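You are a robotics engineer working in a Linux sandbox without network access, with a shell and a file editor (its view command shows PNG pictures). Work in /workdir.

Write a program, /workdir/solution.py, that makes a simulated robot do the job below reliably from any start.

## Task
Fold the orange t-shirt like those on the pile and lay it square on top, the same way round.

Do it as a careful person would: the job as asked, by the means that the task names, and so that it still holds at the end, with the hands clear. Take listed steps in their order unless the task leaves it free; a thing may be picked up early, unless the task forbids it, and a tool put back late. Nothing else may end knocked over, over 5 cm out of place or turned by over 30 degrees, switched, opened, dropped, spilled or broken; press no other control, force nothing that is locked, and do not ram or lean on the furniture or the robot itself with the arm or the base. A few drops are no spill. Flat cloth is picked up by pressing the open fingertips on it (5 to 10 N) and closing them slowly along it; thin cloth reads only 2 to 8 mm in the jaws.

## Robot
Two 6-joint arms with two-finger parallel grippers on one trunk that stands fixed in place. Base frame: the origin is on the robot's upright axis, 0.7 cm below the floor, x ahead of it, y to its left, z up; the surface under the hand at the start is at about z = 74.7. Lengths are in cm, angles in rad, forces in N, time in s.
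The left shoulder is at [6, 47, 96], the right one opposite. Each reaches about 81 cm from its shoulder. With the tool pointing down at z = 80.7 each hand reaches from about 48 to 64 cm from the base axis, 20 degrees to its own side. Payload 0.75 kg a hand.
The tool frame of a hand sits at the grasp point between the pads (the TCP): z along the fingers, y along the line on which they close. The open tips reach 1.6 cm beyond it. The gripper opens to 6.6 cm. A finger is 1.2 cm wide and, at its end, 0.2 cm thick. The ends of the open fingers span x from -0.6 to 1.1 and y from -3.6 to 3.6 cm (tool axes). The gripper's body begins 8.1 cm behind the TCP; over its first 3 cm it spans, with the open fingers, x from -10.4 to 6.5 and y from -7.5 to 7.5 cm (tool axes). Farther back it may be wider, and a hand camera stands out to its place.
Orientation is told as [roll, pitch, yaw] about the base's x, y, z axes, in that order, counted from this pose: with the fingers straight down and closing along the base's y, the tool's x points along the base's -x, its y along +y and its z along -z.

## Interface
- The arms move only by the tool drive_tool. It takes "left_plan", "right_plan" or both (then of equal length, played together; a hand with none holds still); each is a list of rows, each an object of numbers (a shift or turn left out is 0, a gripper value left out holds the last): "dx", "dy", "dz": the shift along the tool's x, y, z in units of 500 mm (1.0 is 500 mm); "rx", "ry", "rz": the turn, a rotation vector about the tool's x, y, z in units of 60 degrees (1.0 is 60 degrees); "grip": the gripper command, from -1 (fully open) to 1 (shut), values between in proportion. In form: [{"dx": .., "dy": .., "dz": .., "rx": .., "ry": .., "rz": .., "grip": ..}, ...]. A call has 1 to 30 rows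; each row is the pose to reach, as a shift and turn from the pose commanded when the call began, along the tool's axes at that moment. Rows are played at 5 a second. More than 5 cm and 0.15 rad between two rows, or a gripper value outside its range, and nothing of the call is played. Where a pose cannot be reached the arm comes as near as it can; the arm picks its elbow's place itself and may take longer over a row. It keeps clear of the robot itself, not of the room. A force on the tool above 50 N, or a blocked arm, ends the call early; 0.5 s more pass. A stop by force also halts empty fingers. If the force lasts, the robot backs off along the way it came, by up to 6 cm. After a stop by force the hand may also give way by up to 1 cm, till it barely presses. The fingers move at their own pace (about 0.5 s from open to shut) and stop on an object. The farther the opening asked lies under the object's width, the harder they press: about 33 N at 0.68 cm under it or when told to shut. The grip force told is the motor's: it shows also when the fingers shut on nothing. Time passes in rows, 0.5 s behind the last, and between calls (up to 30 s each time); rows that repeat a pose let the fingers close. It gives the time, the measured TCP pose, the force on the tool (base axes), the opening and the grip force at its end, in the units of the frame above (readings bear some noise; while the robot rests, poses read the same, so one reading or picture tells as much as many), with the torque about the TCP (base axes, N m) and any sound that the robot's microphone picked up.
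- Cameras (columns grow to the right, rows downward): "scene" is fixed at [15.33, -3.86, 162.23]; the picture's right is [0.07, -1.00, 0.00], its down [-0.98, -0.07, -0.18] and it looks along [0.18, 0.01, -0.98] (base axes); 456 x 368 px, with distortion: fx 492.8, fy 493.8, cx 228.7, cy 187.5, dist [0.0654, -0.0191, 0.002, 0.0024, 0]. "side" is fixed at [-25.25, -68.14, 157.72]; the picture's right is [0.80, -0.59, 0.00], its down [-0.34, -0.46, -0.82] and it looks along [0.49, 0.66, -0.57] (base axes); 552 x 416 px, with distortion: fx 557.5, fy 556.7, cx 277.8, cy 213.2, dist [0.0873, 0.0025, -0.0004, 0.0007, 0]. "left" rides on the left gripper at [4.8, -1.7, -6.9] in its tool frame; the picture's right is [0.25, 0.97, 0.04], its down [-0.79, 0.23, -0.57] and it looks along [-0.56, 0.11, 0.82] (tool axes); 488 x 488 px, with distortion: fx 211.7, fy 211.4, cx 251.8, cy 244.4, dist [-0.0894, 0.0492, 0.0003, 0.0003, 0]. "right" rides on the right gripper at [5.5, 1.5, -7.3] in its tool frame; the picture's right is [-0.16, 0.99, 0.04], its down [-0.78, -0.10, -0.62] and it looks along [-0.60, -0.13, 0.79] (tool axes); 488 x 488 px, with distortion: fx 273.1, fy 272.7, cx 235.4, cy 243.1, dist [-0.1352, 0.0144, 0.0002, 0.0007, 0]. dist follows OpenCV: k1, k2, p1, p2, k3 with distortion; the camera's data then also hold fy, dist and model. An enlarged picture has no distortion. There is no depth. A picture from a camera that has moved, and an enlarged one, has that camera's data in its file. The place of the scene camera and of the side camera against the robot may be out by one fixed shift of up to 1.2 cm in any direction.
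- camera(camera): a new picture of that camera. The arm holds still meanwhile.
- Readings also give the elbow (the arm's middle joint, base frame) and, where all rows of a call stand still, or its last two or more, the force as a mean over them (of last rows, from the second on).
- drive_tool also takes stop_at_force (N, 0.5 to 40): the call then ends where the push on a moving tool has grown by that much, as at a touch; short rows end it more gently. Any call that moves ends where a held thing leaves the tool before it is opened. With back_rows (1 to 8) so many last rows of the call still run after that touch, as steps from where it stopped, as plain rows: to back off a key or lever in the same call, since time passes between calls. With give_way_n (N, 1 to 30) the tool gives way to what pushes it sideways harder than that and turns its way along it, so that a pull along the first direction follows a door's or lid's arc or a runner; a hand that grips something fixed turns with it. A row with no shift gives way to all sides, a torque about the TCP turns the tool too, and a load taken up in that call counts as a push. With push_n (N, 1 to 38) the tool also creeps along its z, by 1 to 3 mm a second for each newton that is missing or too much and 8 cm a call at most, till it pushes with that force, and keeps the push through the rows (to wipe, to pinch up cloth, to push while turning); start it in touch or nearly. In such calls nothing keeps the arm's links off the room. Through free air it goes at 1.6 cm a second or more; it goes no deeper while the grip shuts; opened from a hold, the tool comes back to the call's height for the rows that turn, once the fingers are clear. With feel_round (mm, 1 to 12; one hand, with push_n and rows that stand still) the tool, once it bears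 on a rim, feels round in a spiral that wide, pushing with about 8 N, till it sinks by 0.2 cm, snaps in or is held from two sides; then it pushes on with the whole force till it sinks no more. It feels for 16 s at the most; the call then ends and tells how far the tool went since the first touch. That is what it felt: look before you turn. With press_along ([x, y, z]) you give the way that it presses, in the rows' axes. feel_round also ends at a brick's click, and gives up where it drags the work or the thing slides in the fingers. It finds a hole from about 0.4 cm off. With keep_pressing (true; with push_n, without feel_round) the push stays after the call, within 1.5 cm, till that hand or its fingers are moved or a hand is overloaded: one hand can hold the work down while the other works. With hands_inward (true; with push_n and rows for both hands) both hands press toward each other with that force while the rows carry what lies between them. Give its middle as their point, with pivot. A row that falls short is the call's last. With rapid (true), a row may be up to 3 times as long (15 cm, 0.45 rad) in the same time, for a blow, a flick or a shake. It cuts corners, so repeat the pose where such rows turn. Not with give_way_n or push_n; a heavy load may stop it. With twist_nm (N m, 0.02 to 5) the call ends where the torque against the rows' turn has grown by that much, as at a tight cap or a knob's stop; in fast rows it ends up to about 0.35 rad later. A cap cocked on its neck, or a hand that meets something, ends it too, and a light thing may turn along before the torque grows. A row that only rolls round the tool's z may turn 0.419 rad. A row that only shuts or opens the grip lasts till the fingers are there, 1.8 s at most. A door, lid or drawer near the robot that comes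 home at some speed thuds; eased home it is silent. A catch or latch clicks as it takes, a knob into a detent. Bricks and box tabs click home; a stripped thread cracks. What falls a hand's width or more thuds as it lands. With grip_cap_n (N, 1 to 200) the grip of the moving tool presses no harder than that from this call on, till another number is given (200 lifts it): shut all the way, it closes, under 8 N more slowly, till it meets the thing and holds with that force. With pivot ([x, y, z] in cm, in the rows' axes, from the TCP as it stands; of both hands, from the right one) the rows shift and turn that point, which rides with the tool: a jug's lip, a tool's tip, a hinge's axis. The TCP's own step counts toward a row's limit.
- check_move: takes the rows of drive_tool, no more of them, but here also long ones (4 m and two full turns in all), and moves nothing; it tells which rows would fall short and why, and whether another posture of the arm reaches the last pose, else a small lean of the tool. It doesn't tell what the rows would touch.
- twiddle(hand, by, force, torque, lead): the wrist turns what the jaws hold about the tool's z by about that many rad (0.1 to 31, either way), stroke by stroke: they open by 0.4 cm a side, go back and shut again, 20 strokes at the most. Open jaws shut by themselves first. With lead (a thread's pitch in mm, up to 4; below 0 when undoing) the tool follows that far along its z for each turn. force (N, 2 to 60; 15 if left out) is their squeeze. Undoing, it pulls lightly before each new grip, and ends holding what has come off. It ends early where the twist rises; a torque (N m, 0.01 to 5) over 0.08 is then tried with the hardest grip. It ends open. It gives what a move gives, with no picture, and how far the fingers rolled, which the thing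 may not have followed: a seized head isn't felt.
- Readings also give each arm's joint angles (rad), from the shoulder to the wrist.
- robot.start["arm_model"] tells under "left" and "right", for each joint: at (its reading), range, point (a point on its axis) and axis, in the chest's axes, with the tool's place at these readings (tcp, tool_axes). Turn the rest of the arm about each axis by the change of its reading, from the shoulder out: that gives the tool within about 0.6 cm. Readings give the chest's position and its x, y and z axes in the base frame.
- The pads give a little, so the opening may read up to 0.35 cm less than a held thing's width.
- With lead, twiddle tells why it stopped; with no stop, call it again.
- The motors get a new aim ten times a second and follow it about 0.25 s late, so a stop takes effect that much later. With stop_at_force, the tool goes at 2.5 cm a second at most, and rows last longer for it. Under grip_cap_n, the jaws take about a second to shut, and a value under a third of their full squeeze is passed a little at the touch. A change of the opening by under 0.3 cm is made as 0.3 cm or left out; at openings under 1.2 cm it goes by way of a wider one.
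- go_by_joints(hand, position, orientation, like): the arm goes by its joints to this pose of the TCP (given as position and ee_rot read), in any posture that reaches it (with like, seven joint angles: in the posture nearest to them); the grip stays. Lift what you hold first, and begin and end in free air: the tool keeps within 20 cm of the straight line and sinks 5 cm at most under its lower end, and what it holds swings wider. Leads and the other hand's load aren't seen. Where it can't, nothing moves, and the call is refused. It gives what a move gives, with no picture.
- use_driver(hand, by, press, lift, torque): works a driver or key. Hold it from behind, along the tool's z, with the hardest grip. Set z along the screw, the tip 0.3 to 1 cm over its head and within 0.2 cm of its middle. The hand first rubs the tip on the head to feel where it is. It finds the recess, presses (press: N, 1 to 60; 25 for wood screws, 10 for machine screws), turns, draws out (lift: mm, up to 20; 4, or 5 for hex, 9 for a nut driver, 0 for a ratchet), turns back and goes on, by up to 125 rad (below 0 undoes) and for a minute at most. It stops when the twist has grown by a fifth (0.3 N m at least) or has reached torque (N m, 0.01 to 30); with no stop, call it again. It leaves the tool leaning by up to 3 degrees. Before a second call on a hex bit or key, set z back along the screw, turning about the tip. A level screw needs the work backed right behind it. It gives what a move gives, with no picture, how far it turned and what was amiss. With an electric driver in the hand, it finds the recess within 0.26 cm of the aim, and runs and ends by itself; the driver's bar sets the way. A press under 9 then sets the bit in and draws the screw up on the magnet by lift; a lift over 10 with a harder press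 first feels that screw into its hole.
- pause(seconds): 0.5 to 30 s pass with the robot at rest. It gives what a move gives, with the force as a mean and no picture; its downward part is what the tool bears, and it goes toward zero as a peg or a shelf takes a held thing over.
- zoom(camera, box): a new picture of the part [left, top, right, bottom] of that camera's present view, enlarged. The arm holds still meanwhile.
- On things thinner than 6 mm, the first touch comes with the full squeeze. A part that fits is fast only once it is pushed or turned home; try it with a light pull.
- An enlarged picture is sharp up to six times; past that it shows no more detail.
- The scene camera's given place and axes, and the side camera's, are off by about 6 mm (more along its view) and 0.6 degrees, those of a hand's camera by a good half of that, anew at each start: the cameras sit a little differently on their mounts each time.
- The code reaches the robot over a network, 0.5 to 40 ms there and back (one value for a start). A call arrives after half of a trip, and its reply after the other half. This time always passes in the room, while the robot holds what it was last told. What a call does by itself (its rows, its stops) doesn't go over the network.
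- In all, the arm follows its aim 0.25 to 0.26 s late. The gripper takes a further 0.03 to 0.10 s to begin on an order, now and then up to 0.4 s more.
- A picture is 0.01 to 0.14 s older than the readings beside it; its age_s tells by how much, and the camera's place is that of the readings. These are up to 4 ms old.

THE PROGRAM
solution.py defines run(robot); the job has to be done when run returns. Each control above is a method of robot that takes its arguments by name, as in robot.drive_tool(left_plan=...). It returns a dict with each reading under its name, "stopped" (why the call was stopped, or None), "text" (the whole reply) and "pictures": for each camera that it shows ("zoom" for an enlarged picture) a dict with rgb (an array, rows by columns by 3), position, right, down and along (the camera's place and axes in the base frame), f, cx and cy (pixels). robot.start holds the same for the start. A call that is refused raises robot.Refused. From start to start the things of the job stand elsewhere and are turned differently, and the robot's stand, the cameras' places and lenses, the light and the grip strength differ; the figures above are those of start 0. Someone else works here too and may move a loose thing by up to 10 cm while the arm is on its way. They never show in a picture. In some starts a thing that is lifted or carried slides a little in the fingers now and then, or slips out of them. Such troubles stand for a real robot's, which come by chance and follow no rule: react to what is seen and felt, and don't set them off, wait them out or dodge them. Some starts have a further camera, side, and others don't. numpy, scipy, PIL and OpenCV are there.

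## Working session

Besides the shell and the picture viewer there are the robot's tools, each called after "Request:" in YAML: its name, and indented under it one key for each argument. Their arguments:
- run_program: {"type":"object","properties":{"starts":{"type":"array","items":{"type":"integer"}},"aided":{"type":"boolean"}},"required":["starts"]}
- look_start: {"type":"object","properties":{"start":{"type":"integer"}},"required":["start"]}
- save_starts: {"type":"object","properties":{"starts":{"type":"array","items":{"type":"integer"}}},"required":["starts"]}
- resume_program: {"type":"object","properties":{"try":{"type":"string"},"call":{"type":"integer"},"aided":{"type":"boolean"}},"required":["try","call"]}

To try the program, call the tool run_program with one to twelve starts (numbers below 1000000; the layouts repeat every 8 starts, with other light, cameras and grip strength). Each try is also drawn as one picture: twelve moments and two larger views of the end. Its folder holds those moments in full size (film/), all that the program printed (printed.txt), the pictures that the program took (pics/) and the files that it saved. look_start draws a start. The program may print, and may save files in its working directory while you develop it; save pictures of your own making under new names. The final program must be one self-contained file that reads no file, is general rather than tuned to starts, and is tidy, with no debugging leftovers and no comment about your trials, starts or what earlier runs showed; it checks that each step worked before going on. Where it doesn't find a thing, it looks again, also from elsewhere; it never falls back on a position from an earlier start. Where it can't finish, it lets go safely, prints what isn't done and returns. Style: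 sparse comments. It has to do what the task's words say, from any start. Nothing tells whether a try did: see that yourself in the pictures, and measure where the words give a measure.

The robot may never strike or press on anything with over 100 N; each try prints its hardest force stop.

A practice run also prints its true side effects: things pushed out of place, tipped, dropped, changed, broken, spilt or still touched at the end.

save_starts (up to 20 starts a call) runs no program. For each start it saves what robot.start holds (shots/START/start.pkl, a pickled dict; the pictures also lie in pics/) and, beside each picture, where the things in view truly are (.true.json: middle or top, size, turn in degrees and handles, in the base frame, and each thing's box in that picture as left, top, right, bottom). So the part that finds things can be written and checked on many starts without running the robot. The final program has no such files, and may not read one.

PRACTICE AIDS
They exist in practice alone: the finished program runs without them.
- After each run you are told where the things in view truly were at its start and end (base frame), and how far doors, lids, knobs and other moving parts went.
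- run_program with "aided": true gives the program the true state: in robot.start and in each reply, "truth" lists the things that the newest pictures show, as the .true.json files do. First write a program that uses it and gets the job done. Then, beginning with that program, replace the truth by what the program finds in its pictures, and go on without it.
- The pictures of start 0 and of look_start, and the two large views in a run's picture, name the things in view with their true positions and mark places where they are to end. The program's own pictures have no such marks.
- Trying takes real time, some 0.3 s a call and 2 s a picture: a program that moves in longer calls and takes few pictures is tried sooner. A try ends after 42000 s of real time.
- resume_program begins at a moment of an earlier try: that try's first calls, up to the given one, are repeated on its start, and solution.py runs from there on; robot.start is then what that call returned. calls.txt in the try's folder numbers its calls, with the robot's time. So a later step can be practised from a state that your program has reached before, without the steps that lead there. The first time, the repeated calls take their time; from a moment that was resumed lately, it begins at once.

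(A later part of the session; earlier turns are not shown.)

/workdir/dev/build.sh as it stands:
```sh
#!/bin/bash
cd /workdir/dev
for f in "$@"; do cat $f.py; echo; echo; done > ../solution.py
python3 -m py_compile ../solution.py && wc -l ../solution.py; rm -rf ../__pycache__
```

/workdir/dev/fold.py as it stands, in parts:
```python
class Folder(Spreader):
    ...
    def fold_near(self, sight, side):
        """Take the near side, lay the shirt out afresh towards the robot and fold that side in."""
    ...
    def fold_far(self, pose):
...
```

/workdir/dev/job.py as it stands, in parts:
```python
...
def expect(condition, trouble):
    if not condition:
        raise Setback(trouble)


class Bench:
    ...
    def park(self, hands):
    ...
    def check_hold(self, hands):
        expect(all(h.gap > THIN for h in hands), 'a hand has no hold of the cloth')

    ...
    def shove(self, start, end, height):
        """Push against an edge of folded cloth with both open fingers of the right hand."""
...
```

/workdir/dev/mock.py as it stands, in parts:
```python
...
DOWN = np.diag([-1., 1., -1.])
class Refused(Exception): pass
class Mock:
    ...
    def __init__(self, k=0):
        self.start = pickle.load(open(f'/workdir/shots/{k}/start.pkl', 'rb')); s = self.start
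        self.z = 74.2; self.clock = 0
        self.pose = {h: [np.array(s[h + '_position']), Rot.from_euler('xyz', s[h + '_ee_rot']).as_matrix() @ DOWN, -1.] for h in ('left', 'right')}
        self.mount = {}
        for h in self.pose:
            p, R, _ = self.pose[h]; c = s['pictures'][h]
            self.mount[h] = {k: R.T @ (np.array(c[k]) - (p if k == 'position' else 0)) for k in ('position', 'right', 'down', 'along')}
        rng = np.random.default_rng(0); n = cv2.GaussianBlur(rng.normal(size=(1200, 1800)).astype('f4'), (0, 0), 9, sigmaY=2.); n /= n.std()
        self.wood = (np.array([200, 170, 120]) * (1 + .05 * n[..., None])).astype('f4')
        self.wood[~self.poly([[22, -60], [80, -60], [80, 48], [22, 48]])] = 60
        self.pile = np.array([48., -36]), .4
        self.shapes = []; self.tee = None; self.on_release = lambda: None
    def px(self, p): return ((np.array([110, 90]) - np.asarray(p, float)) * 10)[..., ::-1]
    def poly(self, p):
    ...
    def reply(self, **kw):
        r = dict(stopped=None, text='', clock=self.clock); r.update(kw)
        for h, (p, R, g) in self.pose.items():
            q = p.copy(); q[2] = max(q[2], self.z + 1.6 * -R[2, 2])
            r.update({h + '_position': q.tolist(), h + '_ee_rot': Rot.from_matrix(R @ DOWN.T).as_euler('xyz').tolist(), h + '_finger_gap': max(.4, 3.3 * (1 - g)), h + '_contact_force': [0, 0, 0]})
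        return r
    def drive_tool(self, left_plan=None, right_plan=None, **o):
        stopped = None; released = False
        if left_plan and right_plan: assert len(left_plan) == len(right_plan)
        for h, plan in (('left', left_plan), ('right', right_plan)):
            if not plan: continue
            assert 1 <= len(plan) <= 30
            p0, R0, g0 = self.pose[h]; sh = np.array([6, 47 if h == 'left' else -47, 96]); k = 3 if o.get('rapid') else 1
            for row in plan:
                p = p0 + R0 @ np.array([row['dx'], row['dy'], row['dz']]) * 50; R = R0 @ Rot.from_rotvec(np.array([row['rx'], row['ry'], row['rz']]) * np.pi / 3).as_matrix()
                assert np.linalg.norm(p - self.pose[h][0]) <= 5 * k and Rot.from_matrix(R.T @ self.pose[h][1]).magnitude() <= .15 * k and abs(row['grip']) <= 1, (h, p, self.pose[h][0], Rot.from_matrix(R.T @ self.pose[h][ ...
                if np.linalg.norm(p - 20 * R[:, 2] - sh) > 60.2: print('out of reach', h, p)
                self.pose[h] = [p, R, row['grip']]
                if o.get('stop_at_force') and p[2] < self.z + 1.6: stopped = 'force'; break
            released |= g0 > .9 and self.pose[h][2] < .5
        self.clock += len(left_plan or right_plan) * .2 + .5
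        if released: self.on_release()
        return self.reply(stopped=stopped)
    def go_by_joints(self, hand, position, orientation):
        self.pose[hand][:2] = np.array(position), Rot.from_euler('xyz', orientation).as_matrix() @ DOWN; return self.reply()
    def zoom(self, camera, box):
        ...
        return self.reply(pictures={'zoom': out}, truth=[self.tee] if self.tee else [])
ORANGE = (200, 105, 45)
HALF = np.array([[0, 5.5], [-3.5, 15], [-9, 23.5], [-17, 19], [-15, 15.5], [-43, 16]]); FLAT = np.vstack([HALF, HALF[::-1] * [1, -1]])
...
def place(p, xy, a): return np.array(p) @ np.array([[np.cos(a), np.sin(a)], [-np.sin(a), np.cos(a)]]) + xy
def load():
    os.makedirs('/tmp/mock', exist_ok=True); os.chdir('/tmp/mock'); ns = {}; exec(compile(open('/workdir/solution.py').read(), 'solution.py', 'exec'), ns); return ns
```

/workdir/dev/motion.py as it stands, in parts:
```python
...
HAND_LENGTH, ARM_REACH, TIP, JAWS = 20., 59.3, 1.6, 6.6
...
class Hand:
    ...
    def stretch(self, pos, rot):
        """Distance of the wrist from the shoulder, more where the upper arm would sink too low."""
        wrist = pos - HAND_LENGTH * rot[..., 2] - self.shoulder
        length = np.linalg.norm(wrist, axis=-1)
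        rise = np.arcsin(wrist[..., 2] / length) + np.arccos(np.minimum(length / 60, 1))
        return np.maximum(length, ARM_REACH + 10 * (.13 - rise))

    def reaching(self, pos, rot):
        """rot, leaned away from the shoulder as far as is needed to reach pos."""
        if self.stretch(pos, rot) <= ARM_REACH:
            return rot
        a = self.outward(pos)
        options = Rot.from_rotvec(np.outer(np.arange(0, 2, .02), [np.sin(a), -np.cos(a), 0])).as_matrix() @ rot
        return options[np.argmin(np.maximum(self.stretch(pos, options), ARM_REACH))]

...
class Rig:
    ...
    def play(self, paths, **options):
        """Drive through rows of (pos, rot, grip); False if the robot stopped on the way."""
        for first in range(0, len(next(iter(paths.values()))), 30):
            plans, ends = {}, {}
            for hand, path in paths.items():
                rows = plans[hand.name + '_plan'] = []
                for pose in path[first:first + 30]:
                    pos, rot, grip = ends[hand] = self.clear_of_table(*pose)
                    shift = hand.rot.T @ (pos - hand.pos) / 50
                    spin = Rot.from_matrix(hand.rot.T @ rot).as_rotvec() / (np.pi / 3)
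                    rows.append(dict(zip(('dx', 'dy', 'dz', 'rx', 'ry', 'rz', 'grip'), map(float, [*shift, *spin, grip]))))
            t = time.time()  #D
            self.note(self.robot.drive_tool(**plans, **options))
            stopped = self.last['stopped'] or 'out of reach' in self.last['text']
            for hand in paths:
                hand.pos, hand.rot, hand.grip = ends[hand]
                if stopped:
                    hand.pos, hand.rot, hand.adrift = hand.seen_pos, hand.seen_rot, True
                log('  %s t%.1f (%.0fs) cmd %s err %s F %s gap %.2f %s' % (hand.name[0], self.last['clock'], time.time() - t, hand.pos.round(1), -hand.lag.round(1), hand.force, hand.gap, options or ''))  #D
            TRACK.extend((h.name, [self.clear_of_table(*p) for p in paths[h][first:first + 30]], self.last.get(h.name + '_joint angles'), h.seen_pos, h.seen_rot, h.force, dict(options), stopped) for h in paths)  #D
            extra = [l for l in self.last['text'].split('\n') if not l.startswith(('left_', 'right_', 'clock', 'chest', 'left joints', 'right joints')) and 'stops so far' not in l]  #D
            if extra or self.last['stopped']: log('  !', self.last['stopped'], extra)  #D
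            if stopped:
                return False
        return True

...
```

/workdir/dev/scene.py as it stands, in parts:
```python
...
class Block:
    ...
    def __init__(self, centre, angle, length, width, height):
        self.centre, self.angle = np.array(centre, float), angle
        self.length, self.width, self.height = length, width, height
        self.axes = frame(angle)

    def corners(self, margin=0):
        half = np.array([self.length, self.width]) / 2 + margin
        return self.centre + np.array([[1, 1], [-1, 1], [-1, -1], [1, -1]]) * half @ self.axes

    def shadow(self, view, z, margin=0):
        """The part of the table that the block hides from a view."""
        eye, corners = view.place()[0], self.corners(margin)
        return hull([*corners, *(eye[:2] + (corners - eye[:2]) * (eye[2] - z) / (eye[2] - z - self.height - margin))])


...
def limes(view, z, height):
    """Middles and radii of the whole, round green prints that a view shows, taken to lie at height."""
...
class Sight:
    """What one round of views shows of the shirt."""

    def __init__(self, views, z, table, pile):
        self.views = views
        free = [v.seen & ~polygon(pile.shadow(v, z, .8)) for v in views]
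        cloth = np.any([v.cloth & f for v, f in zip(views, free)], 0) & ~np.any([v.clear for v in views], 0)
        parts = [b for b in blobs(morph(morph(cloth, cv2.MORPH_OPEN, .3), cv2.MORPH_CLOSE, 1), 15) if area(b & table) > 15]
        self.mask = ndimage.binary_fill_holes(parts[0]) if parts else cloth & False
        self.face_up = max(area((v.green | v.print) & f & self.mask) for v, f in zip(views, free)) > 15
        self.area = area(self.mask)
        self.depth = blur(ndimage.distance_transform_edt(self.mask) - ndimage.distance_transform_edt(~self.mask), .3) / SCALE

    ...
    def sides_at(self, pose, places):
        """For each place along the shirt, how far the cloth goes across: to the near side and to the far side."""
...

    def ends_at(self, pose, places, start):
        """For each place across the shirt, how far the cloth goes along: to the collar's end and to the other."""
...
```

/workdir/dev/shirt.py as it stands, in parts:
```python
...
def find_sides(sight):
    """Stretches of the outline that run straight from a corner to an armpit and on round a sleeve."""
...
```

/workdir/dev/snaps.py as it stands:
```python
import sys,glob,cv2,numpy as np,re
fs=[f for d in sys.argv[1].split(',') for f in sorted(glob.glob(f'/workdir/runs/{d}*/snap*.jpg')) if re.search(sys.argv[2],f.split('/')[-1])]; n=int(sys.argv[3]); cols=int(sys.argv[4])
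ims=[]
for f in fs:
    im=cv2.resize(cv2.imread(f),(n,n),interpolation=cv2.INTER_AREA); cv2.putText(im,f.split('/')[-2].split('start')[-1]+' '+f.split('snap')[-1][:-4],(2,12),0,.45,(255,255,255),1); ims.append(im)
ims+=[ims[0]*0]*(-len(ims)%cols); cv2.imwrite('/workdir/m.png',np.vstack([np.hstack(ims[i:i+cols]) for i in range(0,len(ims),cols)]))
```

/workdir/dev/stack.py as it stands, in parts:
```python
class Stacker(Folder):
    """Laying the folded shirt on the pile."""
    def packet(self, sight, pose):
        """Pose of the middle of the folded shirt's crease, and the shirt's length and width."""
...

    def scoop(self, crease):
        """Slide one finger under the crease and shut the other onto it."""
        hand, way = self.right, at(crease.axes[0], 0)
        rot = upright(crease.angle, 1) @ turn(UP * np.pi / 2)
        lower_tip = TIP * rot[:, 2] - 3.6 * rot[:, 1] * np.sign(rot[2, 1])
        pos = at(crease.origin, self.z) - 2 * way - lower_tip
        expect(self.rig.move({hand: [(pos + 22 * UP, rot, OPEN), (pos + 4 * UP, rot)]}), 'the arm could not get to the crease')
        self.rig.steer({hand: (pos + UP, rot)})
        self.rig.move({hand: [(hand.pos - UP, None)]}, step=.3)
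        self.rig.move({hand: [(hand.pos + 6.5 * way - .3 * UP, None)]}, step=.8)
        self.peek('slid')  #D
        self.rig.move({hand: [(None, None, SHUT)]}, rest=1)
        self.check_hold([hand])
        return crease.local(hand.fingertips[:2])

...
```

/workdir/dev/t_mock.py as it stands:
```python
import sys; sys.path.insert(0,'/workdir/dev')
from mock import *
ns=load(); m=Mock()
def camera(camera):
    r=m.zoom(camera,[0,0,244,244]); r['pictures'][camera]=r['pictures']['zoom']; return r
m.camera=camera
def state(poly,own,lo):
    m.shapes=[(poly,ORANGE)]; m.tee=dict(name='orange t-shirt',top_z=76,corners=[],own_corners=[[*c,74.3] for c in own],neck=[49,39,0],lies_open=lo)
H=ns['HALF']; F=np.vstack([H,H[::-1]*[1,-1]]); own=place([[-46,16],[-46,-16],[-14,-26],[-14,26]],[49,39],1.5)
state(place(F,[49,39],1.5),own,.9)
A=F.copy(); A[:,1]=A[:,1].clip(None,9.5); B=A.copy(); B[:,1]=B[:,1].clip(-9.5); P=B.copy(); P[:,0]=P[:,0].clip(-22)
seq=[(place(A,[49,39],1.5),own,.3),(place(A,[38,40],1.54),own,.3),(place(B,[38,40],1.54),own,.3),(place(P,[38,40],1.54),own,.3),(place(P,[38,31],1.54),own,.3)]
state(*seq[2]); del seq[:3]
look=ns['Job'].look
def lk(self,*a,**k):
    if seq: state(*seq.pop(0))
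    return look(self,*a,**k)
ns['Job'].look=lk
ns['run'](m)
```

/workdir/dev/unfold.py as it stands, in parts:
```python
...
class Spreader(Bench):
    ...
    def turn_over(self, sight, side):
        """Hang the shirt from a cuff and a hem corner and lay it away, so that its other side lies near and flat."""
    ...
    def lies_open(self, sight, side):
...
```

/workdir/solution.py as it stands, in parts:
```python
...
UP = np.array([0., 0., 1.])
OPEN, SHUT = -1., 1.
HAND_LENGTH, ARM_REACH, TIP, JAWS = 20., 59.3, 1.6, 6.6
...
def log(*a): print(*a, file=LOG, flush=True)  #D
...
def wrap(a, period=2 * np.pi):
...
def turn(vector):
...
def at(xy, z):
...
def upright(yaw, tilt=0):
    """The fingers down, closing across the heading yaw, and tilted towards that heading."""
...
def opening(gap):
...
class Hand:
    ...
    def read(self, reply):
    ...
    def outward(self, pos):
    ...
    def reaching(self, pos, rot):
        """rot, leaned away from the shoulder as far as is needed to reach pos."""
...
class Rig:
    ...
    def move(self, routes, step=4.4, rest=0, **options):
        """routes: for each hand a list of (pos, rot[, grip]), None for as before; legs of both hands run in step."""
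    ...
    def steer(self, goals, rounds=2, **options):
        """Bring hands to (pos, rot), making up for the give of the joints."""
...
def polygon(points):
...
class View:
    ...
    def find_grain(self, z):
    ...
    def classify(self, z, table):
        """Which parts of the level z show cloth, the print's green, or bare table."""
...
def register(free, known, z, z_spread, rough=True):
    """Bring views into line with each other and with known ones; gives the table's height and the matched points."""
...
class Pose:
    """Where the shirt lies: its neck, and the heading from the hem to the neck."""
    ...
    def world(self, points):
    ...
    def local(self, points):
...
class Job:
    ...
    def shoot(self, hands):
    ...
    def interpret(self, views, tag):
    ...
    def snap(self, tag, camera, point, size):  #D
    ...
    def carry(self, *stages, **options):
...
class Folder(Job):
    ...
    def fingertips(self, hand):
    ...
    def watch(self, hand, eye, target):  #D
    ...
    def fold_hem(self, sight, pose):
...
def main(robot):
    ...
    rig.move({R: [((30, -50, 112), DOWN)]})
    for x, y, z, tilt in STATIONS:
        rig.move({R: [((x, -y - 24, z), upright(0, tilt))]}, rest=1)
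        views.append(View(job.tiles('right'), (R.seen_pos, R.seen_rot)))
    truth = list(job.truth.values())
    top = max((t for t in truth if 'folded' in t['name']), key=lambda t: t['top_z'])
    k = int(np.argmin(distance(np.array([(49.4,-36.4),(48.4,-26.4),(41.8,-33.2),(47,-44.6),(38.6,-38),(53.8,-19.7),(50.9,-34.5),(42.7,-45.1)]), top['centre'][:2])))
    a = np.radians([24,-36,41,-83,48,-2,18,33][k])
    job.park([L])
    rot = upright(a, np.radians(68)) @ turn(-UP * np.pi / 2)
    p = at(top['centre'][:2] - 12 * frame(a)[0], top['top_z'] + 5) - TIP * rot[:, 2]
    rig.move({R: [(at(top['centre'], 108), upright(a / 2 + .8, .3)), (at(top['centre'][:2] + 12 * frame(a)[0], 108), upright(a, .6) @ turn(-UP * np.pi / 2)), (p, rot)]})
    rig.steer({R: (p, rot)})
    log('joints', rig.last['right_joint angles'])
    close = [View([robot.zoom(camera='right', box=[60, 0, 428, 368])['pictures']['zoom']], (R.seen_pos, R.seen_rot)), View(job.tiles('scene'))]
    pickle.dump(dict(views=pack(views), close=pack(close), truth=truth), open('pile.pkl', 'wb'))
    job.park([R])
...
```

```bash
cd /workdir/dev; python3 - <<'E'
s=open('scene.py').read()
s=s.replace("def __init__(self, views, z, table, pile):","def __init__(self, views, z, table, pile=None):").replace("free = [v.seen & ~polygon(pile.shadow(v, z, .8)) for v in views]","free = [v.seen & ~polygon(pile.shadow(v, z, .8)) if pile else v.seen for v in views]")
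open('scene.py','w').write(s)
s=open('stack.py').read()
s=s[:s.index("    def scoop(")]+'''    def scoop(self, crease, roll):
        """Slide one finger under the crease and shut the other onto it; gives how far off its middle they hold."""
        hand, way = self.right, at(crease.axes[0], 0)
        rot = upright(crease.angle, 1) @ turn(roll * UP)
        lower_tip = TIP * rot[:, 2] - 3.6 * rot[:, 1] * np.sign(rot[2, 1])
        pos = at(crease.origin, self.z) - 2 * way - lower_tip
        route = [(pos + 26 * UP, upright(hand.outward(pos) - .6)), (pos + 22 * UP, rot, OPEN), (pos + 4 * UP, rot)]
        expect(self.rig.move({hand: route}), 'the arm could not get to the crease')
        self.rig.steer({hand: (pos + UP, rot)})
        self.rig.move({hand: [(hand.pos - UP, None)]}, step=.3)
        self.rig.move({hand: [(hand.pos + 6.5 * way - .3 * UP, None)]}, step=.8)
        self.peek('slid')  #D
        self.rig.move({hand: [(None, None, SHUT)]}, rest=1)
        self.peek('shut')  #D
        self.check_hold([hand])
        return crease.local(hand.fingertips[:2])[1]

    def lay_on_pile(self, crease, length):
        """The shirt hangs from its crease; drawn back over the pile, it comes to lie face up."""
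        hand, pile, way = self.right, self.pile, at(crease.axes[0], 0)
        roll = -np.pi / 2 if .3 < wrap(pile.angle - hand.outward(pile.centre)) < 2.5 else np.pi / 2
        offset = self.scoop(crease, roll)
        offset += self.offset; log('offset', offset)  #D

        def over(place, height):
            tips = at(pile.centre + np.array([place, -offset]) @ pile.axes, self.z + pile.height + height)
            rot = hand.reaching(tips + TIP * UP, upright(pile.angle + roll))
            return {hand: (tips - TIP * rot[:, 2], rot)}
        lifted, (arrived, rot) = hand.pos + 4 * way + 29 * UP, over(12, 27)[hand]
        halfway = turn(Rot.from_matrix(rot @ hand.rot.T).as_rotvec() / 2) @ hand.rot if roll < 0 else upright(hand.outward(pile.centre))
        self.carry({hand: (hand.pos + 8 * way + 16 * UP, None)}, {hand: (lifted, None)},
                   {hand: ((lifted + arrived) / 2, halfway)}, over(12, 27), step=2.5, rest=2)
        self.peek('above')  #D
        self.carry(over(12, 21), over(4, 20), over(-3, 15), step=2)
        self.covered = True
        self.rig.steer(over(-length / 2 - .8, 2.2), rounds=3, step=1.5)
        self.peek('lain')  #D
        self.rig.move({hand: [(None, None, opening(4)), (hand.pos - at(3 * pile.axes[0], -3), None)]}, step=1)
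        self.peek('out')  #D
        self.rig.move({hand: [(hand.pos + 12 * UP, None)]})

    def overhang(self):
        """How far cloth juts out over the pile: for each of two places on the left, the right, the collar's end and the crease."""
        views, pile = self.look('top', True).views, self.pile
        level = self.z + pile.height + .8
        for view in views:
            view.classify(level, self.top)
        sight, pose = Sight(views, level, polygon(pile.corners())), Pose(*pile.centre, pile.angle)
        over = np.concatenate([abs(sight.sides_at(pose, (5, -6))).T - pile.width / 2, abs(sight.ends_at(pose, (5, -5), 0)).T - pile.length / 2])
        top = max((t for t in self.truth.values() if 'folded' in t['name']), key=lambda t: t['top_z'], default=None)  #D
        log('overhang', over.tolist(), 'lime', [pose.local(p).round(1).tolist() for v in views for p, r in limes(v, level, 1.5)])  #D
        if top: log('true', pose.local(np.array(self.tee['corners'])[:, :2]).round(1).tolist(), 'pile', pose.local(np.array(top['corners'])[:, :2]).round(1).tolist(), 'neck', pose.local(self.tee['neck'][:2]), 'thick', self.tee['top_z'] - top['top_z'])  #D
        return over

    def square_up(self, over):
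        pile = self.pile
        pose = Pose(*pile.centre, pile.angle)
        places = [(over[k, i], [a, s * pile.width / 2], [0, s]) for k, s in enumerate((1, -1)) for i, a in enumerate((4, -5))]
        for amount, spot, out in sorted(places + [(over[3].max(), [-pile.length / 2, 0], [-1, 0])], reverse=True):
            if amount > 1.2:
                spot, out = pose.world(spot), out @ pose.axes
                self.shove(spot + (amount + 2.6) * out, spot + 1.1 * out, pile.height - 1.8)
'''
open('stack.py','w').write(s)
open('exp5.py','w').write('''ERRORS = %s


def main(robot):
    job = Stacker(robot); L, R = job.hands; rig = job.rig
    job.table = np.array([[22.0, -57.2], [81.3, -56.9], [80.8, 51.6], [21.5, 51.3]]); job.top = polygon(job.table); job.z = getattr(robot._r, 'z', 73.85); rig.floor = job.z - .6
    job.known = V = job.shoot(True)
    if not hasattr(robot._r, 'z'):
        for v, e in zip(V, ERRORS): v.error = np.array(e); v.find_grain(job.z)
        log([len(p) for a, b, p in register(V[7:], V[:7], job.z, .01)[1]], [v.error for v in V[6:]])
    sight = job.interpret(V, 'survey')
    def peek(tag):
        job.snap(tag, 'scene', (45, 14, job.z + 3), 62)
    job.peek = peek
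    side = next(s for s in find_sides(sight) if job.lies_open(sight, s))
    pose = job.fold_hem(*job.fold_far(job.fold_near(sight, side)))
    crease, length, width = job.packet(job.look('hem'), pose)
    job.watch(L, (62, crease.origin[1] + 20, 88), at(crease.origin, job.z))
    job.peek = lambda tag: job.snap(tag, 'left', R.fingertips, 26)
    job.shove(crease.world([-3, 0]), crease.world([4, 0]), .3)
    crease, length, width = job.packet(job.look('shoved', True), pose)
    job.watch(L, (64, crease.origin[1] + 20, 88), at(crease.origin, job.z))
    def peek(tag):
        if tag in ('slid', 'shut'): job.snap(tag, 'left', R.fingertips, 20)
        if tag == 'shut': rig.move({L: [((62, 40, 95), None)]})
        if tag in ('slid', 'shut'): return
        job.watch(L, (54, 22, 92), at(job.pile.centre, job.z + 12))
        job.snap(tag, 'left', at(job.pile.centre, job.z + 12), 36); job.snap(tag, 'scene', at(job.pile.centre, job.z + 8), 38)
    job.peek = peek; job.offset = -2
    job.lay_on_pile(crease, length)
    job.square_up(job.overhang())
    job.overhang(); peek('end')
''' % [[round(float(x),4) for x in v[2]] for v in __import__('pickle').load(open('/workdir/runs/007_start21/look07_relay.pkl','rb'))['views']])
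m=open('mock.py').read()
m=m.replace("class Refused","sys.path.insert(0,'/workdir/dev'); from ik import ik, LIM\nimport traceback\ndef where(): return [f'{f.name}:{f.lineno}' for f in traceback.extract_stack() if f.filename=='solution.py' and f.name not in ('play','move','carry','run','main','steer')]\nclass Refused")
m=m.replace("        self.mount = {}\n","        self.mount = {}; self.q = {h: ik(h, *self.pose[h][:2]) for h in self.pose}; self.said = set()\n")
m=m.replace("""print('out of reach', h, p)
""","""self.say('out of reach', h, p)
                q = ik(h, p, R, self.q[h]); bad = (q < LIM[:, 0] + .02) | (q > LIM[:, 1] - [0, 0, 0, .1, .05, .1]) | (abs(q) > 2.95)
                if bad[[0, 1, 3, 4, 5]].any(): self.say('limit', h, np.flatnonzero(bad) + 1, p.round(), q.round(2))
                if abs(q - self.q[h]).max() > .6: self.say('fast', h, p.round(), q.round(2))
                self.q[h] = q
""")
m=m.replace("    def px(self","    def say(self, *a):\n        k = (a[0], a[1], str(where()))\n        if k not in self.said: self.said.add(k); print(*a, where())\n    def px(self")
m=m.replace(".as_matrix() @ DOWN; return self.reply()",".as_matrix() @ DOWN; self.q[hand] = ik(hand, *self.pose[hand][:2]); return self.reply()")
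m=m.replace("ORANGE = (200","""    def camera(self, camera):
        r = self.zoom(camera, [0, 0, 244, 244]); r['pictures'][camera] = r['pictures']['zoom']; return r
ORANGE = (200""")
open('mock.py','w').write(m)
open('t_mock.py','w').write('''import sys; sys.path.insert(0,'/workdir/dev')
from mock import *
ns=load(); m=Mock()
H=ns['HALF']; F=np.vstack([H,H[::-1]*[1,-1]])
def state(poly):
    m.shapes=[(poly,ORANGE)] if poly is not None else []; m.tee=dict(name='orange t-shirt',top_z=76,corners=[[0,0,0]],own_corners=[],neck=[49,39,0],lies_open=.5)
A=F.copy(); A[:,1]=A[:,1].clip(None,9.5); B=A.copy(); B[:,1]=B[:,1].clip(-9.5); P=B.copy(); P[:,0]=P[:,0].clip(-22.6)
S=dict(laid=place(F,[39,40],1.55),near=place(A,[39,40],1.55),far=place(B,[39,40],1.55),hem=place(P,[39,22],1.55),shoved=place(P,[39,26],1.55),top=None)
state(place(F,[51,39],1.5))
for name in ('look','glance'):
    def lk(self,tag,*a,f=getattr(ns['Bench'],name)):
        if tag in S: state(S[tag])
        return f(self,tag,*a)
    setattr(ns['Bench'],name,lk)
ns['run'](m)
''')
E
./build.sh motion vision scene shirt job unfold fold stack shim exp5; time python3 t_mock.py; grep -v '^  [lr] ' /tmp/mock/log.txt | cut -c1-260
```

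```text
1238 ../solution.py
limit left [5] [ 49.  30. 105.] [-0.3   0.7   0.59 -0.24  2.16 -0.44] ['look:762', 'shoot:723', 'park:715']
limit left [6] [60. 35. 94.] [ 0.11  1.02  0.78 -1.2   1.8  -3.01] ['lay_on_pile:1156', 'peek:1231', 'watch:808']
limit left [6] [54. 22. 92.] [-0.11  0.94  1.35 -1.69  1.67 -4.  ] ['lay_on_pile:1160', 'peek:1231', 'watch:808']
limit left [6] [54. 22. 92.] [-0.11  0.94  1.35 -1.69  1.67 -4.  ] ['lay_on_pile:1162', 'peek:1231', 'watch:808']
limit left [6] [54. 22. 96.] [-0.11  0.85  1.37 -1.69  1.66 -4.06] ['overhang:1167', 'look:762', 'shoot:723', 'park:715']
limit left [6] [ 31.  41. 113.] [-0.24 -0.32  1.66 -0.    1.8  -6.52] ['overhang:1167', 'look:762', 'shoot:728']
limit left [6] [ 42.  19. 118.] [-0.74  0.14  1.04  0.19  1.58 -6.9 ] ['peek:1231', 'watch:808']
start keys ['stopped', 'text', 'clock', 'left_position', 'left_ee_rot', 'left_contact_force', 'left_torque', 'left_finger_gap', 'left_finger_force', 'left_joint angles', 'left_elbow', 'right_position', 'right_ee_rot', 'right_contact_force', 'right_torque', 'ri
  ! None ['']
  ! None ['']
  ! None ['']
  ! None ['']
  ! None ['']
  ! None ['']
pile [ 48. -36.] 23 [21.49 19.28  5.59]
LOOK 1 survey area 1648 [] [49, 39, 0] 0.5 real 2
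pinch left [28.26 26.54] -3 [  0.   0. -93.]
pinch right [35.18 -4.58] -3 [ 0.  0. 87.]
  ! None ['']
  ! None ['']
  ! None ['']
  ! None ['']
  ! None ['']
  ! None ['']
LOOK 3 laid area 1650 [] [49, 39, 0] 0.5 real 3
laid [39.14 40.01] 88.71274225416344 wanted [39. 40.] [0.7 0.1 0.2 0.2 0.2 0.2 0.1 0.2 0.2 0.2 0.2 0.1 0.2 0.2 0.2 0.2 0.2 0.1 0.2 0.2 0.2 0.1 0.1 0.2 0.2 0.2 0.4 0.3 0.2 0.2 0.2 0.2 0.1 0.2 0.2]
fold side 1 [[-14.0, 22.4], [-44.6, 12.6]] (9.6, 8.9) [[41.42192170297153, 25.956054081821787], [32.33661273328068, -4.447517434124414]]
  ! None ['']
  ! None ['']
  ! None ['']
  ! None ['']
  ! None ['']
  ! None ['']
  ! None ['']
  ! None ['']
LOOK 7 near area 1251 [] [49, 39, 0] 0.5 real 6
half [39.02 40.06] 88.8239483030609 near [9.5 9.6 9.6 9.5 9.6 9.6 9.7 9.5 9.6 9.5 9.5 9.5 9.5] fit 1.0 False
pinch left [60.83 25.61] 179 [  0. -11. -77.]
pinch right [50.81 -4.8 ] 179 [  0. -19.  89.]
  ! None ['']
  ! None ['']
  ! None ['']
fold side -1 [[-14.000000000000005, -22.099999999999998], [-44.6, -12.700000000000014]] (np.float64(9.641666666666666), np.float64(8.941666666666666)) [[36.520065896403786, 26.104301053989808], [43.89032998339191, -4.6534493073102325]]
  ! None ['']
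  ! None ['']
  ! None ['']
  ! None ['']
  ! None ['']
  ! None ['']
  ! None ['']
  ! None ['']
LOOK 11 far area 856 [] [49, 39, 0] 0.5 real 8
strip [39.05 39.86] 88.76825547531851 widths [19.1 19.1 19.3 19.  19.1 19.  19.1 19.2 19.1 19.1 19.1 19.  19.1] middles [-0.05  0.05 -0.05  0.    0.05  0.    0.15 -0.    0.05 -0.05 -0.05  0.   -0.05] hems [-46.5 -46.5] chest 9.516666666666666
  ! None ['']
pinch left [45.18 -3.29] 72 [ -0. -21. -26.]
pinch right [31.18 -2.99] 72 [  0.   0. 166.]
  ! None ['']
  ! None ['']
  ! None ['']
  ! None ['']
  ! None ['']
LOOK 13 drawn area 855 [] [49, 39, 0] 0.5 real 9
drawn 18.999999999999996 pull 11.0 true 0.0 [np.float64(18.0), np.float64(18.0)]
  ! None ['']
  ! None ['']
  ! None ['']
  ! None ['']
  ! None ['']
  ! None ['']
  ! None ['']
  ! None ['']
  ! None ['']
  ! None ['']
  ! None ['']
  ! None ['']
  ! None ['']
  ! None ['']
  ! None ['']
  ! None ['']
  ! None ['']
  ! None ['']
  ! None ['']
LOOK 17 hem area 399 [] [49, 39, 0] 0.5 real 11
packet [38.78 10.06] 88.77337116991791 size 22.3 19.1 fill 0.94 [[ 10.   11.8  11.4  10.8  10.9  11.4  11.9   9.9]
 [-10.7 -10.5 -10.6 -10.6 -10.6 -10.7 -10.6 -10.6]] [[ 9.6  9.6  9.5  9.5  9.6  9.6  9.5  9.4]
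 [-9.6 -9.5 -9.6 -9.6 -9.5 -9.5 -9.5 -9.5]] [[0, 0, 0]] 1.7999999999999972
  ! None ['']
  ! None ['']
shove [38.49 -3.54] [38.64  3.46] True
  ! None ['']
  ! None ['']
  ! None ['']
  ! None ['']
  ! None ['']
  ! None ['']
  ! None ['']
  ! None ['']
  ! None ['']
  ! None ['']
  ! None ['']
LOOK 19 shoved area 399 [] [49, 39, 0] 0.5 real 14
packet [38.81 14.07] 88.92172631329998 size 22.2 19.1 fill 0.94 [[ 10.   11.8  11.4  10.8  10.9  11.4  11.9   9.9]
 [-10.6 -10.5 -10.6 -10.6 -10.6 -10.7 -10.5 -10.6]] [[ 9.6  9.6  9.5  9.5  9.6  9.6  9.5  9.4]
 [-9.5 -9.5 -9.6 -9.6 -9.5 -9.6 -9.6 -9.4]] [[0, 0, 0]] 1.7999999999999972
  ! None ['']
  ! None ['']
  ! None ['']
  ! None ['']
  ! None ['']
  ! None ['']
  ! None ['']
offset -1.9999999999999882
  ! None ['']
  ! None ['']
  ! None ['']
  ! None ['']
  ! None ['']
  ! None ['']
  ! None ['']
  ! None ['']
  ! None ['']
  ! None ['']
  ! None ['']
  ! None ['']
  ! None ['']
  ! None ['']
  ! None ['']
LOOK 28 top area 0 [] [49, 39, 0] 0.5 real 18
overhang [[-0.14217417270720034, -0.14217417270720034], [-0.5421741727071971, -0.5421741727071971], [-0.3440610363476875, -0.3440610363476928], [0.05593896365230755, 0.0559389636523111]] lime [[-3.9, 1.1], [-4.4, -0.1]]
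  ! None ['']
  ! None ['']
  ! None ['']
  ! None ['']
  ! None ['']
  ! None ['']
LOOK 29 top area 0 [] [49, 39, 0] 0.5 real 20
overhang [[-0.14217417270720034, -0.14217417270720034], [-0.5421741727071971, -0.5421741727071971], [-0.3440610363476875, -0.3440610363476928], [0.05593896365230755, 0.0559389636523111]] lime [[-3.9, 1.1], [-4.4, -0.1]]
  ! None ['']
real 21.411369800567627
real	0m21.775s
user	0m27.466s
sys	0m0.507s
```

```bash
cd /workdir/dev; sed -i "s/if not l.startswith(('left_'/if l and not l.startswith(('left_'/" motion.py; tail -n 3 ../runs/007_start18/calls.txt ../runs/007_start21/calls.txt | cut -c1-100; python3 - <<'E'
import pickle
s=open('exp5.py').read()
D={}
for k,f in ((21,'look07_relay'),(18,'look09_relay')):
    d=pickle.load(open(f'/workdir/runs/007_start{k}/{f}.pkl','rb')); D[k]=(d['table'].round(1).tolist(),round(float(d['z']),2),[[round(float(x),4) for x in v[2]] for v in d['views']])
s='DATA = %s\n'%D+s[s.index('\n'):]
s=s.replace("    job.table = np.array([[22.0, -57.2], [81.3, -56.9], [80.8, 51.6], [21.5, 51.3]]);","    table, z, ERRORS = DATA[21 if robot.start['clock'] < 228 else 18]; log('clock', robot.start['clock'])\n    job.table = np.array(table);").replace("'z', 73.85)","'z', z)")
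s=s.replace("    side = next(s for","    if robot.start['clock'] > 228:\n        job.turn_over(sight, find_sides(sight)[0]); sight = job.look('over'); log([(s.sign, s.pose.angle) for s in find_sides(sight)], sight.face_up)\n    side = next(s for")
s=s.replace("(62, crease.origin[1] + 20, 88)","(58, crease.origin[1] + 26, 88)").replace("(64, crease.origin[1] + 20, 88)","(58, crease.origin[1] + 24, 88)").replace("rig.move({L: [((62, 40, 95), None)]})","job.park([L])")
open('exp5.py','w').write(s)
E
./build.sh motion vision scene shirt job unfold fold stack shim exp5; python3 t_mock.py; sed -i 's/^ns\[.run.\](m)/m.start["clock"]=float(sys.argv[1]) if len(sys.argv)>1 else 0; ns["run"](m)/' t_mock.py;  python3 t_mock.py 300; grep -m1 -B2 -A12 'LOOK 1 ' /tmp/mock/log.txt | cut -c1-150; grep -E '^(18[6-9]) ' ../runs/007_start21/calls.txt | cut -c1-100; head -3 ../runs/008_start21/log.txt | cut -c1-100
```

```text
==> ../runs/007_start18/calls.txt <==
224 263.4 s zoom
225 263.4 s zoom
226 263.4 s zoom

==> ../runs/007_start21/calls.txt <==
186 209.4 s zoom
187 209.4 s zoom
188 209.4 s zoom
1242 ../solution.py
limit left [6] [56. 25. 91.] [-0.06  0.9   1.13 -1.27  1.56  3.  ] ['watch:808']
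limit left [6] [58. 25. 92.] [-0.06  1.11  0.67 -1.22  1.79  3.01] ['look:762', 'shoot:723', 'park:715']
(sight)], sight.face_up)
    ~~~~~~~~~~~~~^^^^^^^^^^^^^^^^^^^^^^^^^^^^^
  File "solution.py", line 962, in turn_over
    self.pinch({self.left: self.grip_at(sight, side.cuff), self.right: self.grip_at(sight, side.hem)}, gap=5.2)
    ~~~~~~~~~~^^^^^^^^^^^^^^^^^^^^^^^^^^^^^^^^^^^^^^^^^^^^^^^^^^^^^^^^^^^^^^^^^^^^^^^^^^^^^^^^^^^^^^^^^^^^^^^^^
  File "solution.py", line 844, in pinch
    expect(rot is not None, 'the cloth is out of reach')
    ~~~~~~^^^^^^^^^^^^^^^^^^^^^^^^^^^^^^^^^^^^^^^^^^^^^^
  File "solution.py", line 690, in expect
    raise Setback(trouble)
Setback: the cloth is out of reach

  r t10.8 (0s) cmd [ 36. -46. 119.] err [-0. -0. -0.] F [0. 0. 0.] gap 6.60 
pile [ 48. -36.] 23 [21.49 19.28  5.59]
LOOK 1 survey area 1648 [] [49, 39, 0] 0.5 real 2
pinch left [71.87 22.98] -178 None
Traceback (most recent call last):
  File "solution.py", line 1199, in run
    try: main(Shim(robot))
         ~~~~^^^^^^^^^^^^^
  File "solution.py", line 1222, in main
    job.turn_over(sight, find_sides(sight)[0]); sight = job.look('over'); log([(s.sign, s.pose.angle) for s in find_sides(sight)], sight.face_up)
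    ~~~~~~~~~~~~~^^^^^^^^^^^^^^^^^^^^^^^^^^^^^
  File "solution.py", line 962, in turn_over
    self.pinch({self.left: self.grip_at(sight, side.cuff), self.right: self.grip_at(sight, side.hem)}, gap=5.2)
    ~~~~~~~~~~^^^^^^^^^^^^^^^^^^^^^^^^^^^^^^^^^^^^^^^^^^^^^^^^^^^^^^^^^^^^^^^^^^^^^^^^^^^^^^^^^^^^^^^^^^^^^^^^^
  File "solution.py", line 844, in pinch
186 209.4 s zoom
187 209.4 s zoom
188 209.4 s zoom
start keys ['stopped', 'text', 'clock', 'left_position', 'left_ee_rot', 'left_contact_force', 'left_
  l t211.6 (1s) cmd [ 30.  45. 112.] err [ 0.4 -0.1  0.1] F [ 5.1 -0.3  2.6] gap 6.38 
  r t211.6 (1s) cmd [ 30. -45. 112.] err [0.6 0.2 0. ] F [4.4 1.  3.1] gap 6.40 
```

```bash
cd /workdir/dev; sed -i 's/(58, crease.origin\[1\] + 2[46], 88)/(64, crease.origin[1] + 20, 88)/' exp5.py; ./build.sh motion vision scene shirt job unfold fold stack shim exp5; sed -i 's/state(place(F,\[51,39\],1.5))/state(place(F,[51 if len(sys.argv)<2 else 44,39],1.5))/' t_mock.py; python3 t_mock.py 300
```

```text
1242 ../solution.py
limit left [5] [ 34.  26. 128.] [-0.65  0.15  0.57  0.01  2.17 -0.13] ['turn_over:970']
```

```bash
cd /workdir/dev; python3 - <<'E'
s=open('motion.py').read()
a=s.index('        """Distance of the wrist'); b=s.index("    def reaching")
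s=s[:a]+'''        """Distance of the wrist from the shoulder; more where the shoulder or the wrist would bend too far."""
        wrist = pos - HAND_LENGTH * rot[..., 2] - self.shoulder
        length, flat = np.linalg.norm(wrist, axis=-1), np.linalg.norm(wrist[..., :2], axis=-1)
        rise, elbow = np.arcsin(wrist[..., 2] / length), np.arccos(np.minimum(length / 60, 1))
        lean = np.sum(wrist[..., :2] * rot[..., :2, 2], axis=-1) / flat
        bend = np.arccos(np.clip(lean * np.cos(rise - elbow) + rot[..., 2, 2] * np.sin(rise - elbow), -1, 1))
        return np.maximum(length, ARM_REACH + 10 * np.maximum(.13 - rise - elbow, bend - 2.12))

'''+s[b:]
open('motion.py','w').write(s)
E
./build.sh motion vision scene shirt job unfold fold stack shim exp5; python3 t_mock.py 300
```

```text
1244 ../solution.py
```

Request:
resume_program:
  try: "007_start21"
  call: 188
  aided: true

```text
start 21: the program ran to its end; ended at 209 s after 0 calls; force stops 0; side effects: none; picture: runs/011_start21/film.png
truly, at the start (base frame, cm): orange t-shirt middle [46.9, 9.9, 76.9], its own corners (two of the hem, then the upper outer ends) [[41.6, 13.6, 74.0], [47.7, 13.1, 75.9], [52.3, 3.9, 73.9], [41.3, 17.0, 73.9]], the middle of its top edge [58.8, 10.7, 74.0], 20% lying open; folded orange t-shirt middle [53.8, -19.8, 78.7]; folded orange t-shirt middle [53.7, -20.4, 76.7]; folded orange t-shirt middle [54.3, -19.7, 74.8]
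truly, at the end (base frame, cm): orange t-shirt middle [47.1, 18.2, 74.4], its own corners (two of the hem, then the upper outer ends) [[62.2, -6.3, 75.3], [32.6, -2.6, 74.0], [24.7, 31.6, 75.8], [71.0, 24.5, 74.6]], the middle of its top edge [48.7, 38.8, 74.2], 89% lying open; folded orange t-shirt middle [54.0, -20.0, 78.8]; folded orange t-shirt middle [53.7, -20.4, 76.7]
Traceback (most recent call last):
  File "solution.py", line 1201, in run
    try: main(Shim(robot))
         ~~~~^^^^^^^^^^^^^
  File "solution.py", line 1214, in main
    job.table = np.array(table); job.top = polygon(job.table); job.z = getattr(robot._r, 'z', z); rig.floor = job.z - .6
                                                                                                              ~~~~~~^~~~
TypeError: unsupported operand type(s) for -: 'function' and 'float'
```

```bash
cd /workdir/dev; sed -i "s/getattr(robot._r, 'z', z)/74.2 if type(robot._r).__name__ == 'Mock' else z/; s/not hasattr(robot._r, 'z')/type(robot._r).__name__ != 'Mock'/" exp5.py; ./build.sh motion vision scene shirt job unfold fold stack shim exp5
```

```text
1244 ../solution.py
```

Request:
resume_program:
  try: "007_start21"
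  call: 188
  aided: true

```text
start 21: the program ran to its end; ended at 261 s after 76 calls; force stops 0; side effects: none; picture: runs/012_start21/film.png
truly, at the start (base frame, cm): orange t-shirt middle [46.9, 9.9, 76.9], its own corners (two of the hem, then the upper outer ends) [[41.6, 13.6, 74.0], [47.7, 13.1, 75.9], [52.3, 3.9, 73.9], [41.3, 17.0, 73.9]], the middle of its top edge [58.8, 10.7, 74.0], 20% lying open; folded orange t-shirt middle [53.8, -19.8, 78.7]; folded orange t-shirt middle [53.7, -20.4, 76.7]; folded orange t-shirt middle [54.3, -19.7, 74.8]
truly, at the end (base frame, cm): orange t-shirt middle [42.0, 15.9, 74.6], its own corners (two of the hem, then the upper outer ends) [[55.5, -7.6, 74.0], [34.7, -5.4, 76.3], [45.2, 24.9, 76.4], [62.8, 26.4, 75.0]], the middle of its top edge [38.4, 37.3, 74.1], 69% lying open; folded orange t-shirt middle [54.0, -20.0, 78.8]; folded orange t-shirt middle [53.7, -20.4, 76.7]
 line 1201, in run
    try: main(Shim(robot))
         ~~~~^^^^^^^^^^^^^
  File "solution.py", line 1226, in main
    pose = job.fold_hem(*job.fold_far(job.fold_near(sight, side)))
                         ~~~~~~~~~~~~^^^^^^^^^^^^^^^^^^^^^^^^^^^^
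  File "solution.py", line 1059, in fold_far
    expect(6.5 < near.min() and near.max() < 12.5, 'the near side is not folded straight')
    ~~~~~~^^^^^^^^^^^^^^^^^^^^^^^^^^^^^^^^^^^^^^^^^^^^^^^^^^^^^^^^^^^^^^^^^^^^^^^^^^^^^^^^
  File "solution.py", line 692, in expect
    raise Setback(trouble)
<run_path>.Setback: the near side is not folded straight
```

```bash
cd /workdir/dev; sed -n '/LOOK 1 /,/half/p' ../runs/012_start21/log.txt | grep -v 'cmd \[ *\(30\.\|34\.\|37.5\|41\.\) .* 1[12][0-9]\. *\]' | cut -c1-250; grep -m1 'array' ../runs/012_start21/log.txt; python3 mont.py 012 start21 . 1.1 3 52,-20; cp ../m.png ../m1.png; python3 snaps.py 012 . 297 4; python3 -c "
import cv2,numpy as np
a,b=cv2.imread('/workdir/m1.png'),cv2.imread('/workdir/m.png'); w=max(a.shape[1],b.shape[1]); p=lambda i:np.pad(i,((0,0),(0,w-i.shape[1]),(0,0))); cv2.imwrite('/workdir/m.png',np.vstack([p(a),p(b)]))"
```

```text
LOOK 1 survey area 1623 [[62.2, -6.3, 75.3], [32.6, -2.6, 74.0], [24.7, 31.6, 75.8], [71.0, 24.5, 74.6]] [48.7, 38.8, 74.2] 0.89 real 18
pinch left [28.1  30.99] 1 [  0.   0. -89.]
pinch right [35.84 -3.01] 1 [ 0.  0. 91.]
  l t228.2 (4s) cmd [25.8 30.9 79.1] err [-0. -0.  0.] F [ 1.3 -0.7  2.2] gap 4.49 
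  r t228.2 (4s) cmd [33.5 -3.1 79.1] err [-0.  -0.3 -0.5] F [-0.3  1.   2.8] gap 4.51 
  l t228.9 (3s) cmd [25.8 31.  76.3] err [-0.  -0.   0.1] F [ 1.1 -1.3  1.8] gap 4.49 
  r t228.9 (3s) cmd [33.6 -2.7 76.8] err [-0.1 -0.9 -0.8] F [-3.3 -5.5  2.3] gap 4.51 
  l t229.7 (5s) cmd [25.8 30.9 76.2] err [-0.1  0.  -0. ] F [-0.3 -0.8  2.6] gap 4.49 
  r t229.7 (5s) cmd [33.7 -2.2 77.2] err [-0.2 -0.9 -0.9] F [-3.6 -8.7  1.8] gap 4.51 
  l t232.2 (24s) cmd [28.1 31.  76.2] err [-0.6  0.2 -0.6] F [-5.9  1.1  8. ] gap 0.33 {'push_n': 6}
  r t232.2 (24s) cmd [36.  -2.2 77.2] err [-1.   0.1 -1.9] F [-6.9 -7.7  9.1] gap 0.37 {'push_n': 6}
  l t236.8 (41s) cmd [ 71.   26.7 126.4] err [ 0.5 -0.3 -1.5] F [-13.2   3.3  -6.3] gap 0.33 
  r t236.8 (41s) cmd [ 66.   -3.9 117.4] err [-0.   0.3 -2.7] F [-12.6  -7.8  -3.2] gap 0.35 
  l t240.2 (33s) cmd [35.  26.7 95.4] err [ 0.2  0.  -0.4] F [ 5.  -2.3 -0.3] gap 0.33 
  r t240.2 (33s) cmd [39.  -3.9 86.4] err [ 0.1 -0.4 -1. ] F [1.5 0.9 1.4] gap 0.35 
  l t241.9 (19s) cmd [24.8 26.6 92.9] err [ 0.   0.3 -0.1] F [ 4.9 -3.8 -0.1] gap 0.33 
  r t241.9 (19s) cmd [29.6 -3.5 84.9] err [-0.1 -0.5 -2.2] F [ 5.2  8.4 -2.7] gap 0.35 
  l t242.6 (6s) cmd [25.  26.3 92.6] err [-0.1  0.5  0. ] F [0.  2.  0.2] gap 0.33 
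  r t242.6 (6s) cmd [29.8 -3.5 86.1] err [-0.3 -0.8 -2.5] F [ 0.5  1.2 -3.8] gap 0.35 
LOOK 3 laid area 1087 [[54.9, -7.4, 74.2], [29.1, -3.5, 82.1], [24.9, 27.6, 92.2], [62.9, 26.4, 75.0]] [37.9, 36.8, 75.2] 0.77 real 157
laid [38.42 38.98] 90.21753405024704 wanted [39.   40.66] [1.4 0.6 0.3 0.2 0.2 0.1 0.2 0.2 0.2 0.4 0.3 0.5 0.5 0.3 0.3 0.3 0.1 0.2 0.2 0.2 0.2 0.3 0.2 0.3 0.3 0.  0.4 0.8 0.2 0.2 0.1 0.2 0.2 0.4 0.4]
fold side 1 [[-14.0, 22.077856584066346], [-44.6, 12.6]] (9.6, 8.9) [[40.74843002216269, 24.98708384858181], [32.78680995294336, -5.643364611506854]]
  l t244.2 (12s) cmd [29.  24.4 87.6] err [-0.6  0.5 -0.3] F [-4.7  3.8 -0.4] gap 0.33 
  r t244.2 (12s) cmd [30.  -4.8 82. ] err [-0.3 -0.2 -0.8] F [-0.5  2.   2.4] gap 0.35 
  l t244.9 (6s) cmd [29.5 24.5 87.9] err [-0.5  0.4 -0.3] F [-4.6  3.9 -0.6] gap 0.33 
  r t244.9 (6s) cmd [30.  -5.5 80.2] err [-0.2 -0.1 -0.8] F [-0.6  1.2  3.1] gap 0.35 
  l t247.1 (19s) cmd [41.2 24.6 77.3] err [-0.7  0.3 -0.2] F [-6.4  2.8  2. ] gap 0.33 
  r t247.1 (19s) cmd [33.  -5.5 77.4] err [-0.8 -0.5 -1.2] F [-5.9 -6.1  2.7] gap 0.35 
  l t247.8 (7s) cmd [41.5 24.6 77.2] err [-0.6  0.3 -0.3] F [-6.2  3.1  1.3] gap 0.33 
  r t247.8 (7s) cmd [33.6 -5.1 77.8] err [-0.7 -0.6 -1.3] F [-5.2 -7.6  2. ] gap 0.35 
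  l t249.8 (15s) cmd [46.  24.7 77.2] err [-0.8  0.3 -0.6] F [-6.2  2.3  2.7] gap 2.53 
  r t249.8 (15s) cmd [38.1 -5.1 77.8] err [-0.7 -0.5 -1.4] F [-6.5 -8.6  2.4] gap 2.46 
  l t250.9 (7s) cmd [46.  24.7 87.2] err [-0.7  0.4 -1.8] F [-0.2  0.  -2.9] gap 2.53 
  r t250.9 (7s) cmd [38.1 -5.1 87.8] err [-0.8 -0.5 -2.8] F [-1.  -0.4 -3.1] gap 2.46 
LOOK 7 near area 1232 [[55.5, -7.6, 74.0], [34.7, -5.4, 76.3], [45.2, 24.9, 76.4], [62.8, 26.4, 75.0]] [38.4, 37.3, 74.1] 0.69 real 240
half [37.94 38.63] 91.37965200763853 near [ 9.2  9.6  9.8  9.9 10.   9.9  9.7  9.2  8.7  8.   7.4  6.7  6.2] fit 1.0 False
[6, 0, 15, 0, 25, 4, 50, 19, 5, 50, 0, 54, 0, 39, 19] [array([ 0.02,  0.06,  0.05,  0.27, -0.19, -0.07]), array([0.05, 0.02, 0.05, 0.11, 0.35, 0.03]), array([ 0.06,  0.01,  0.05, -0.2 ,  0.49, -0.01])]
```

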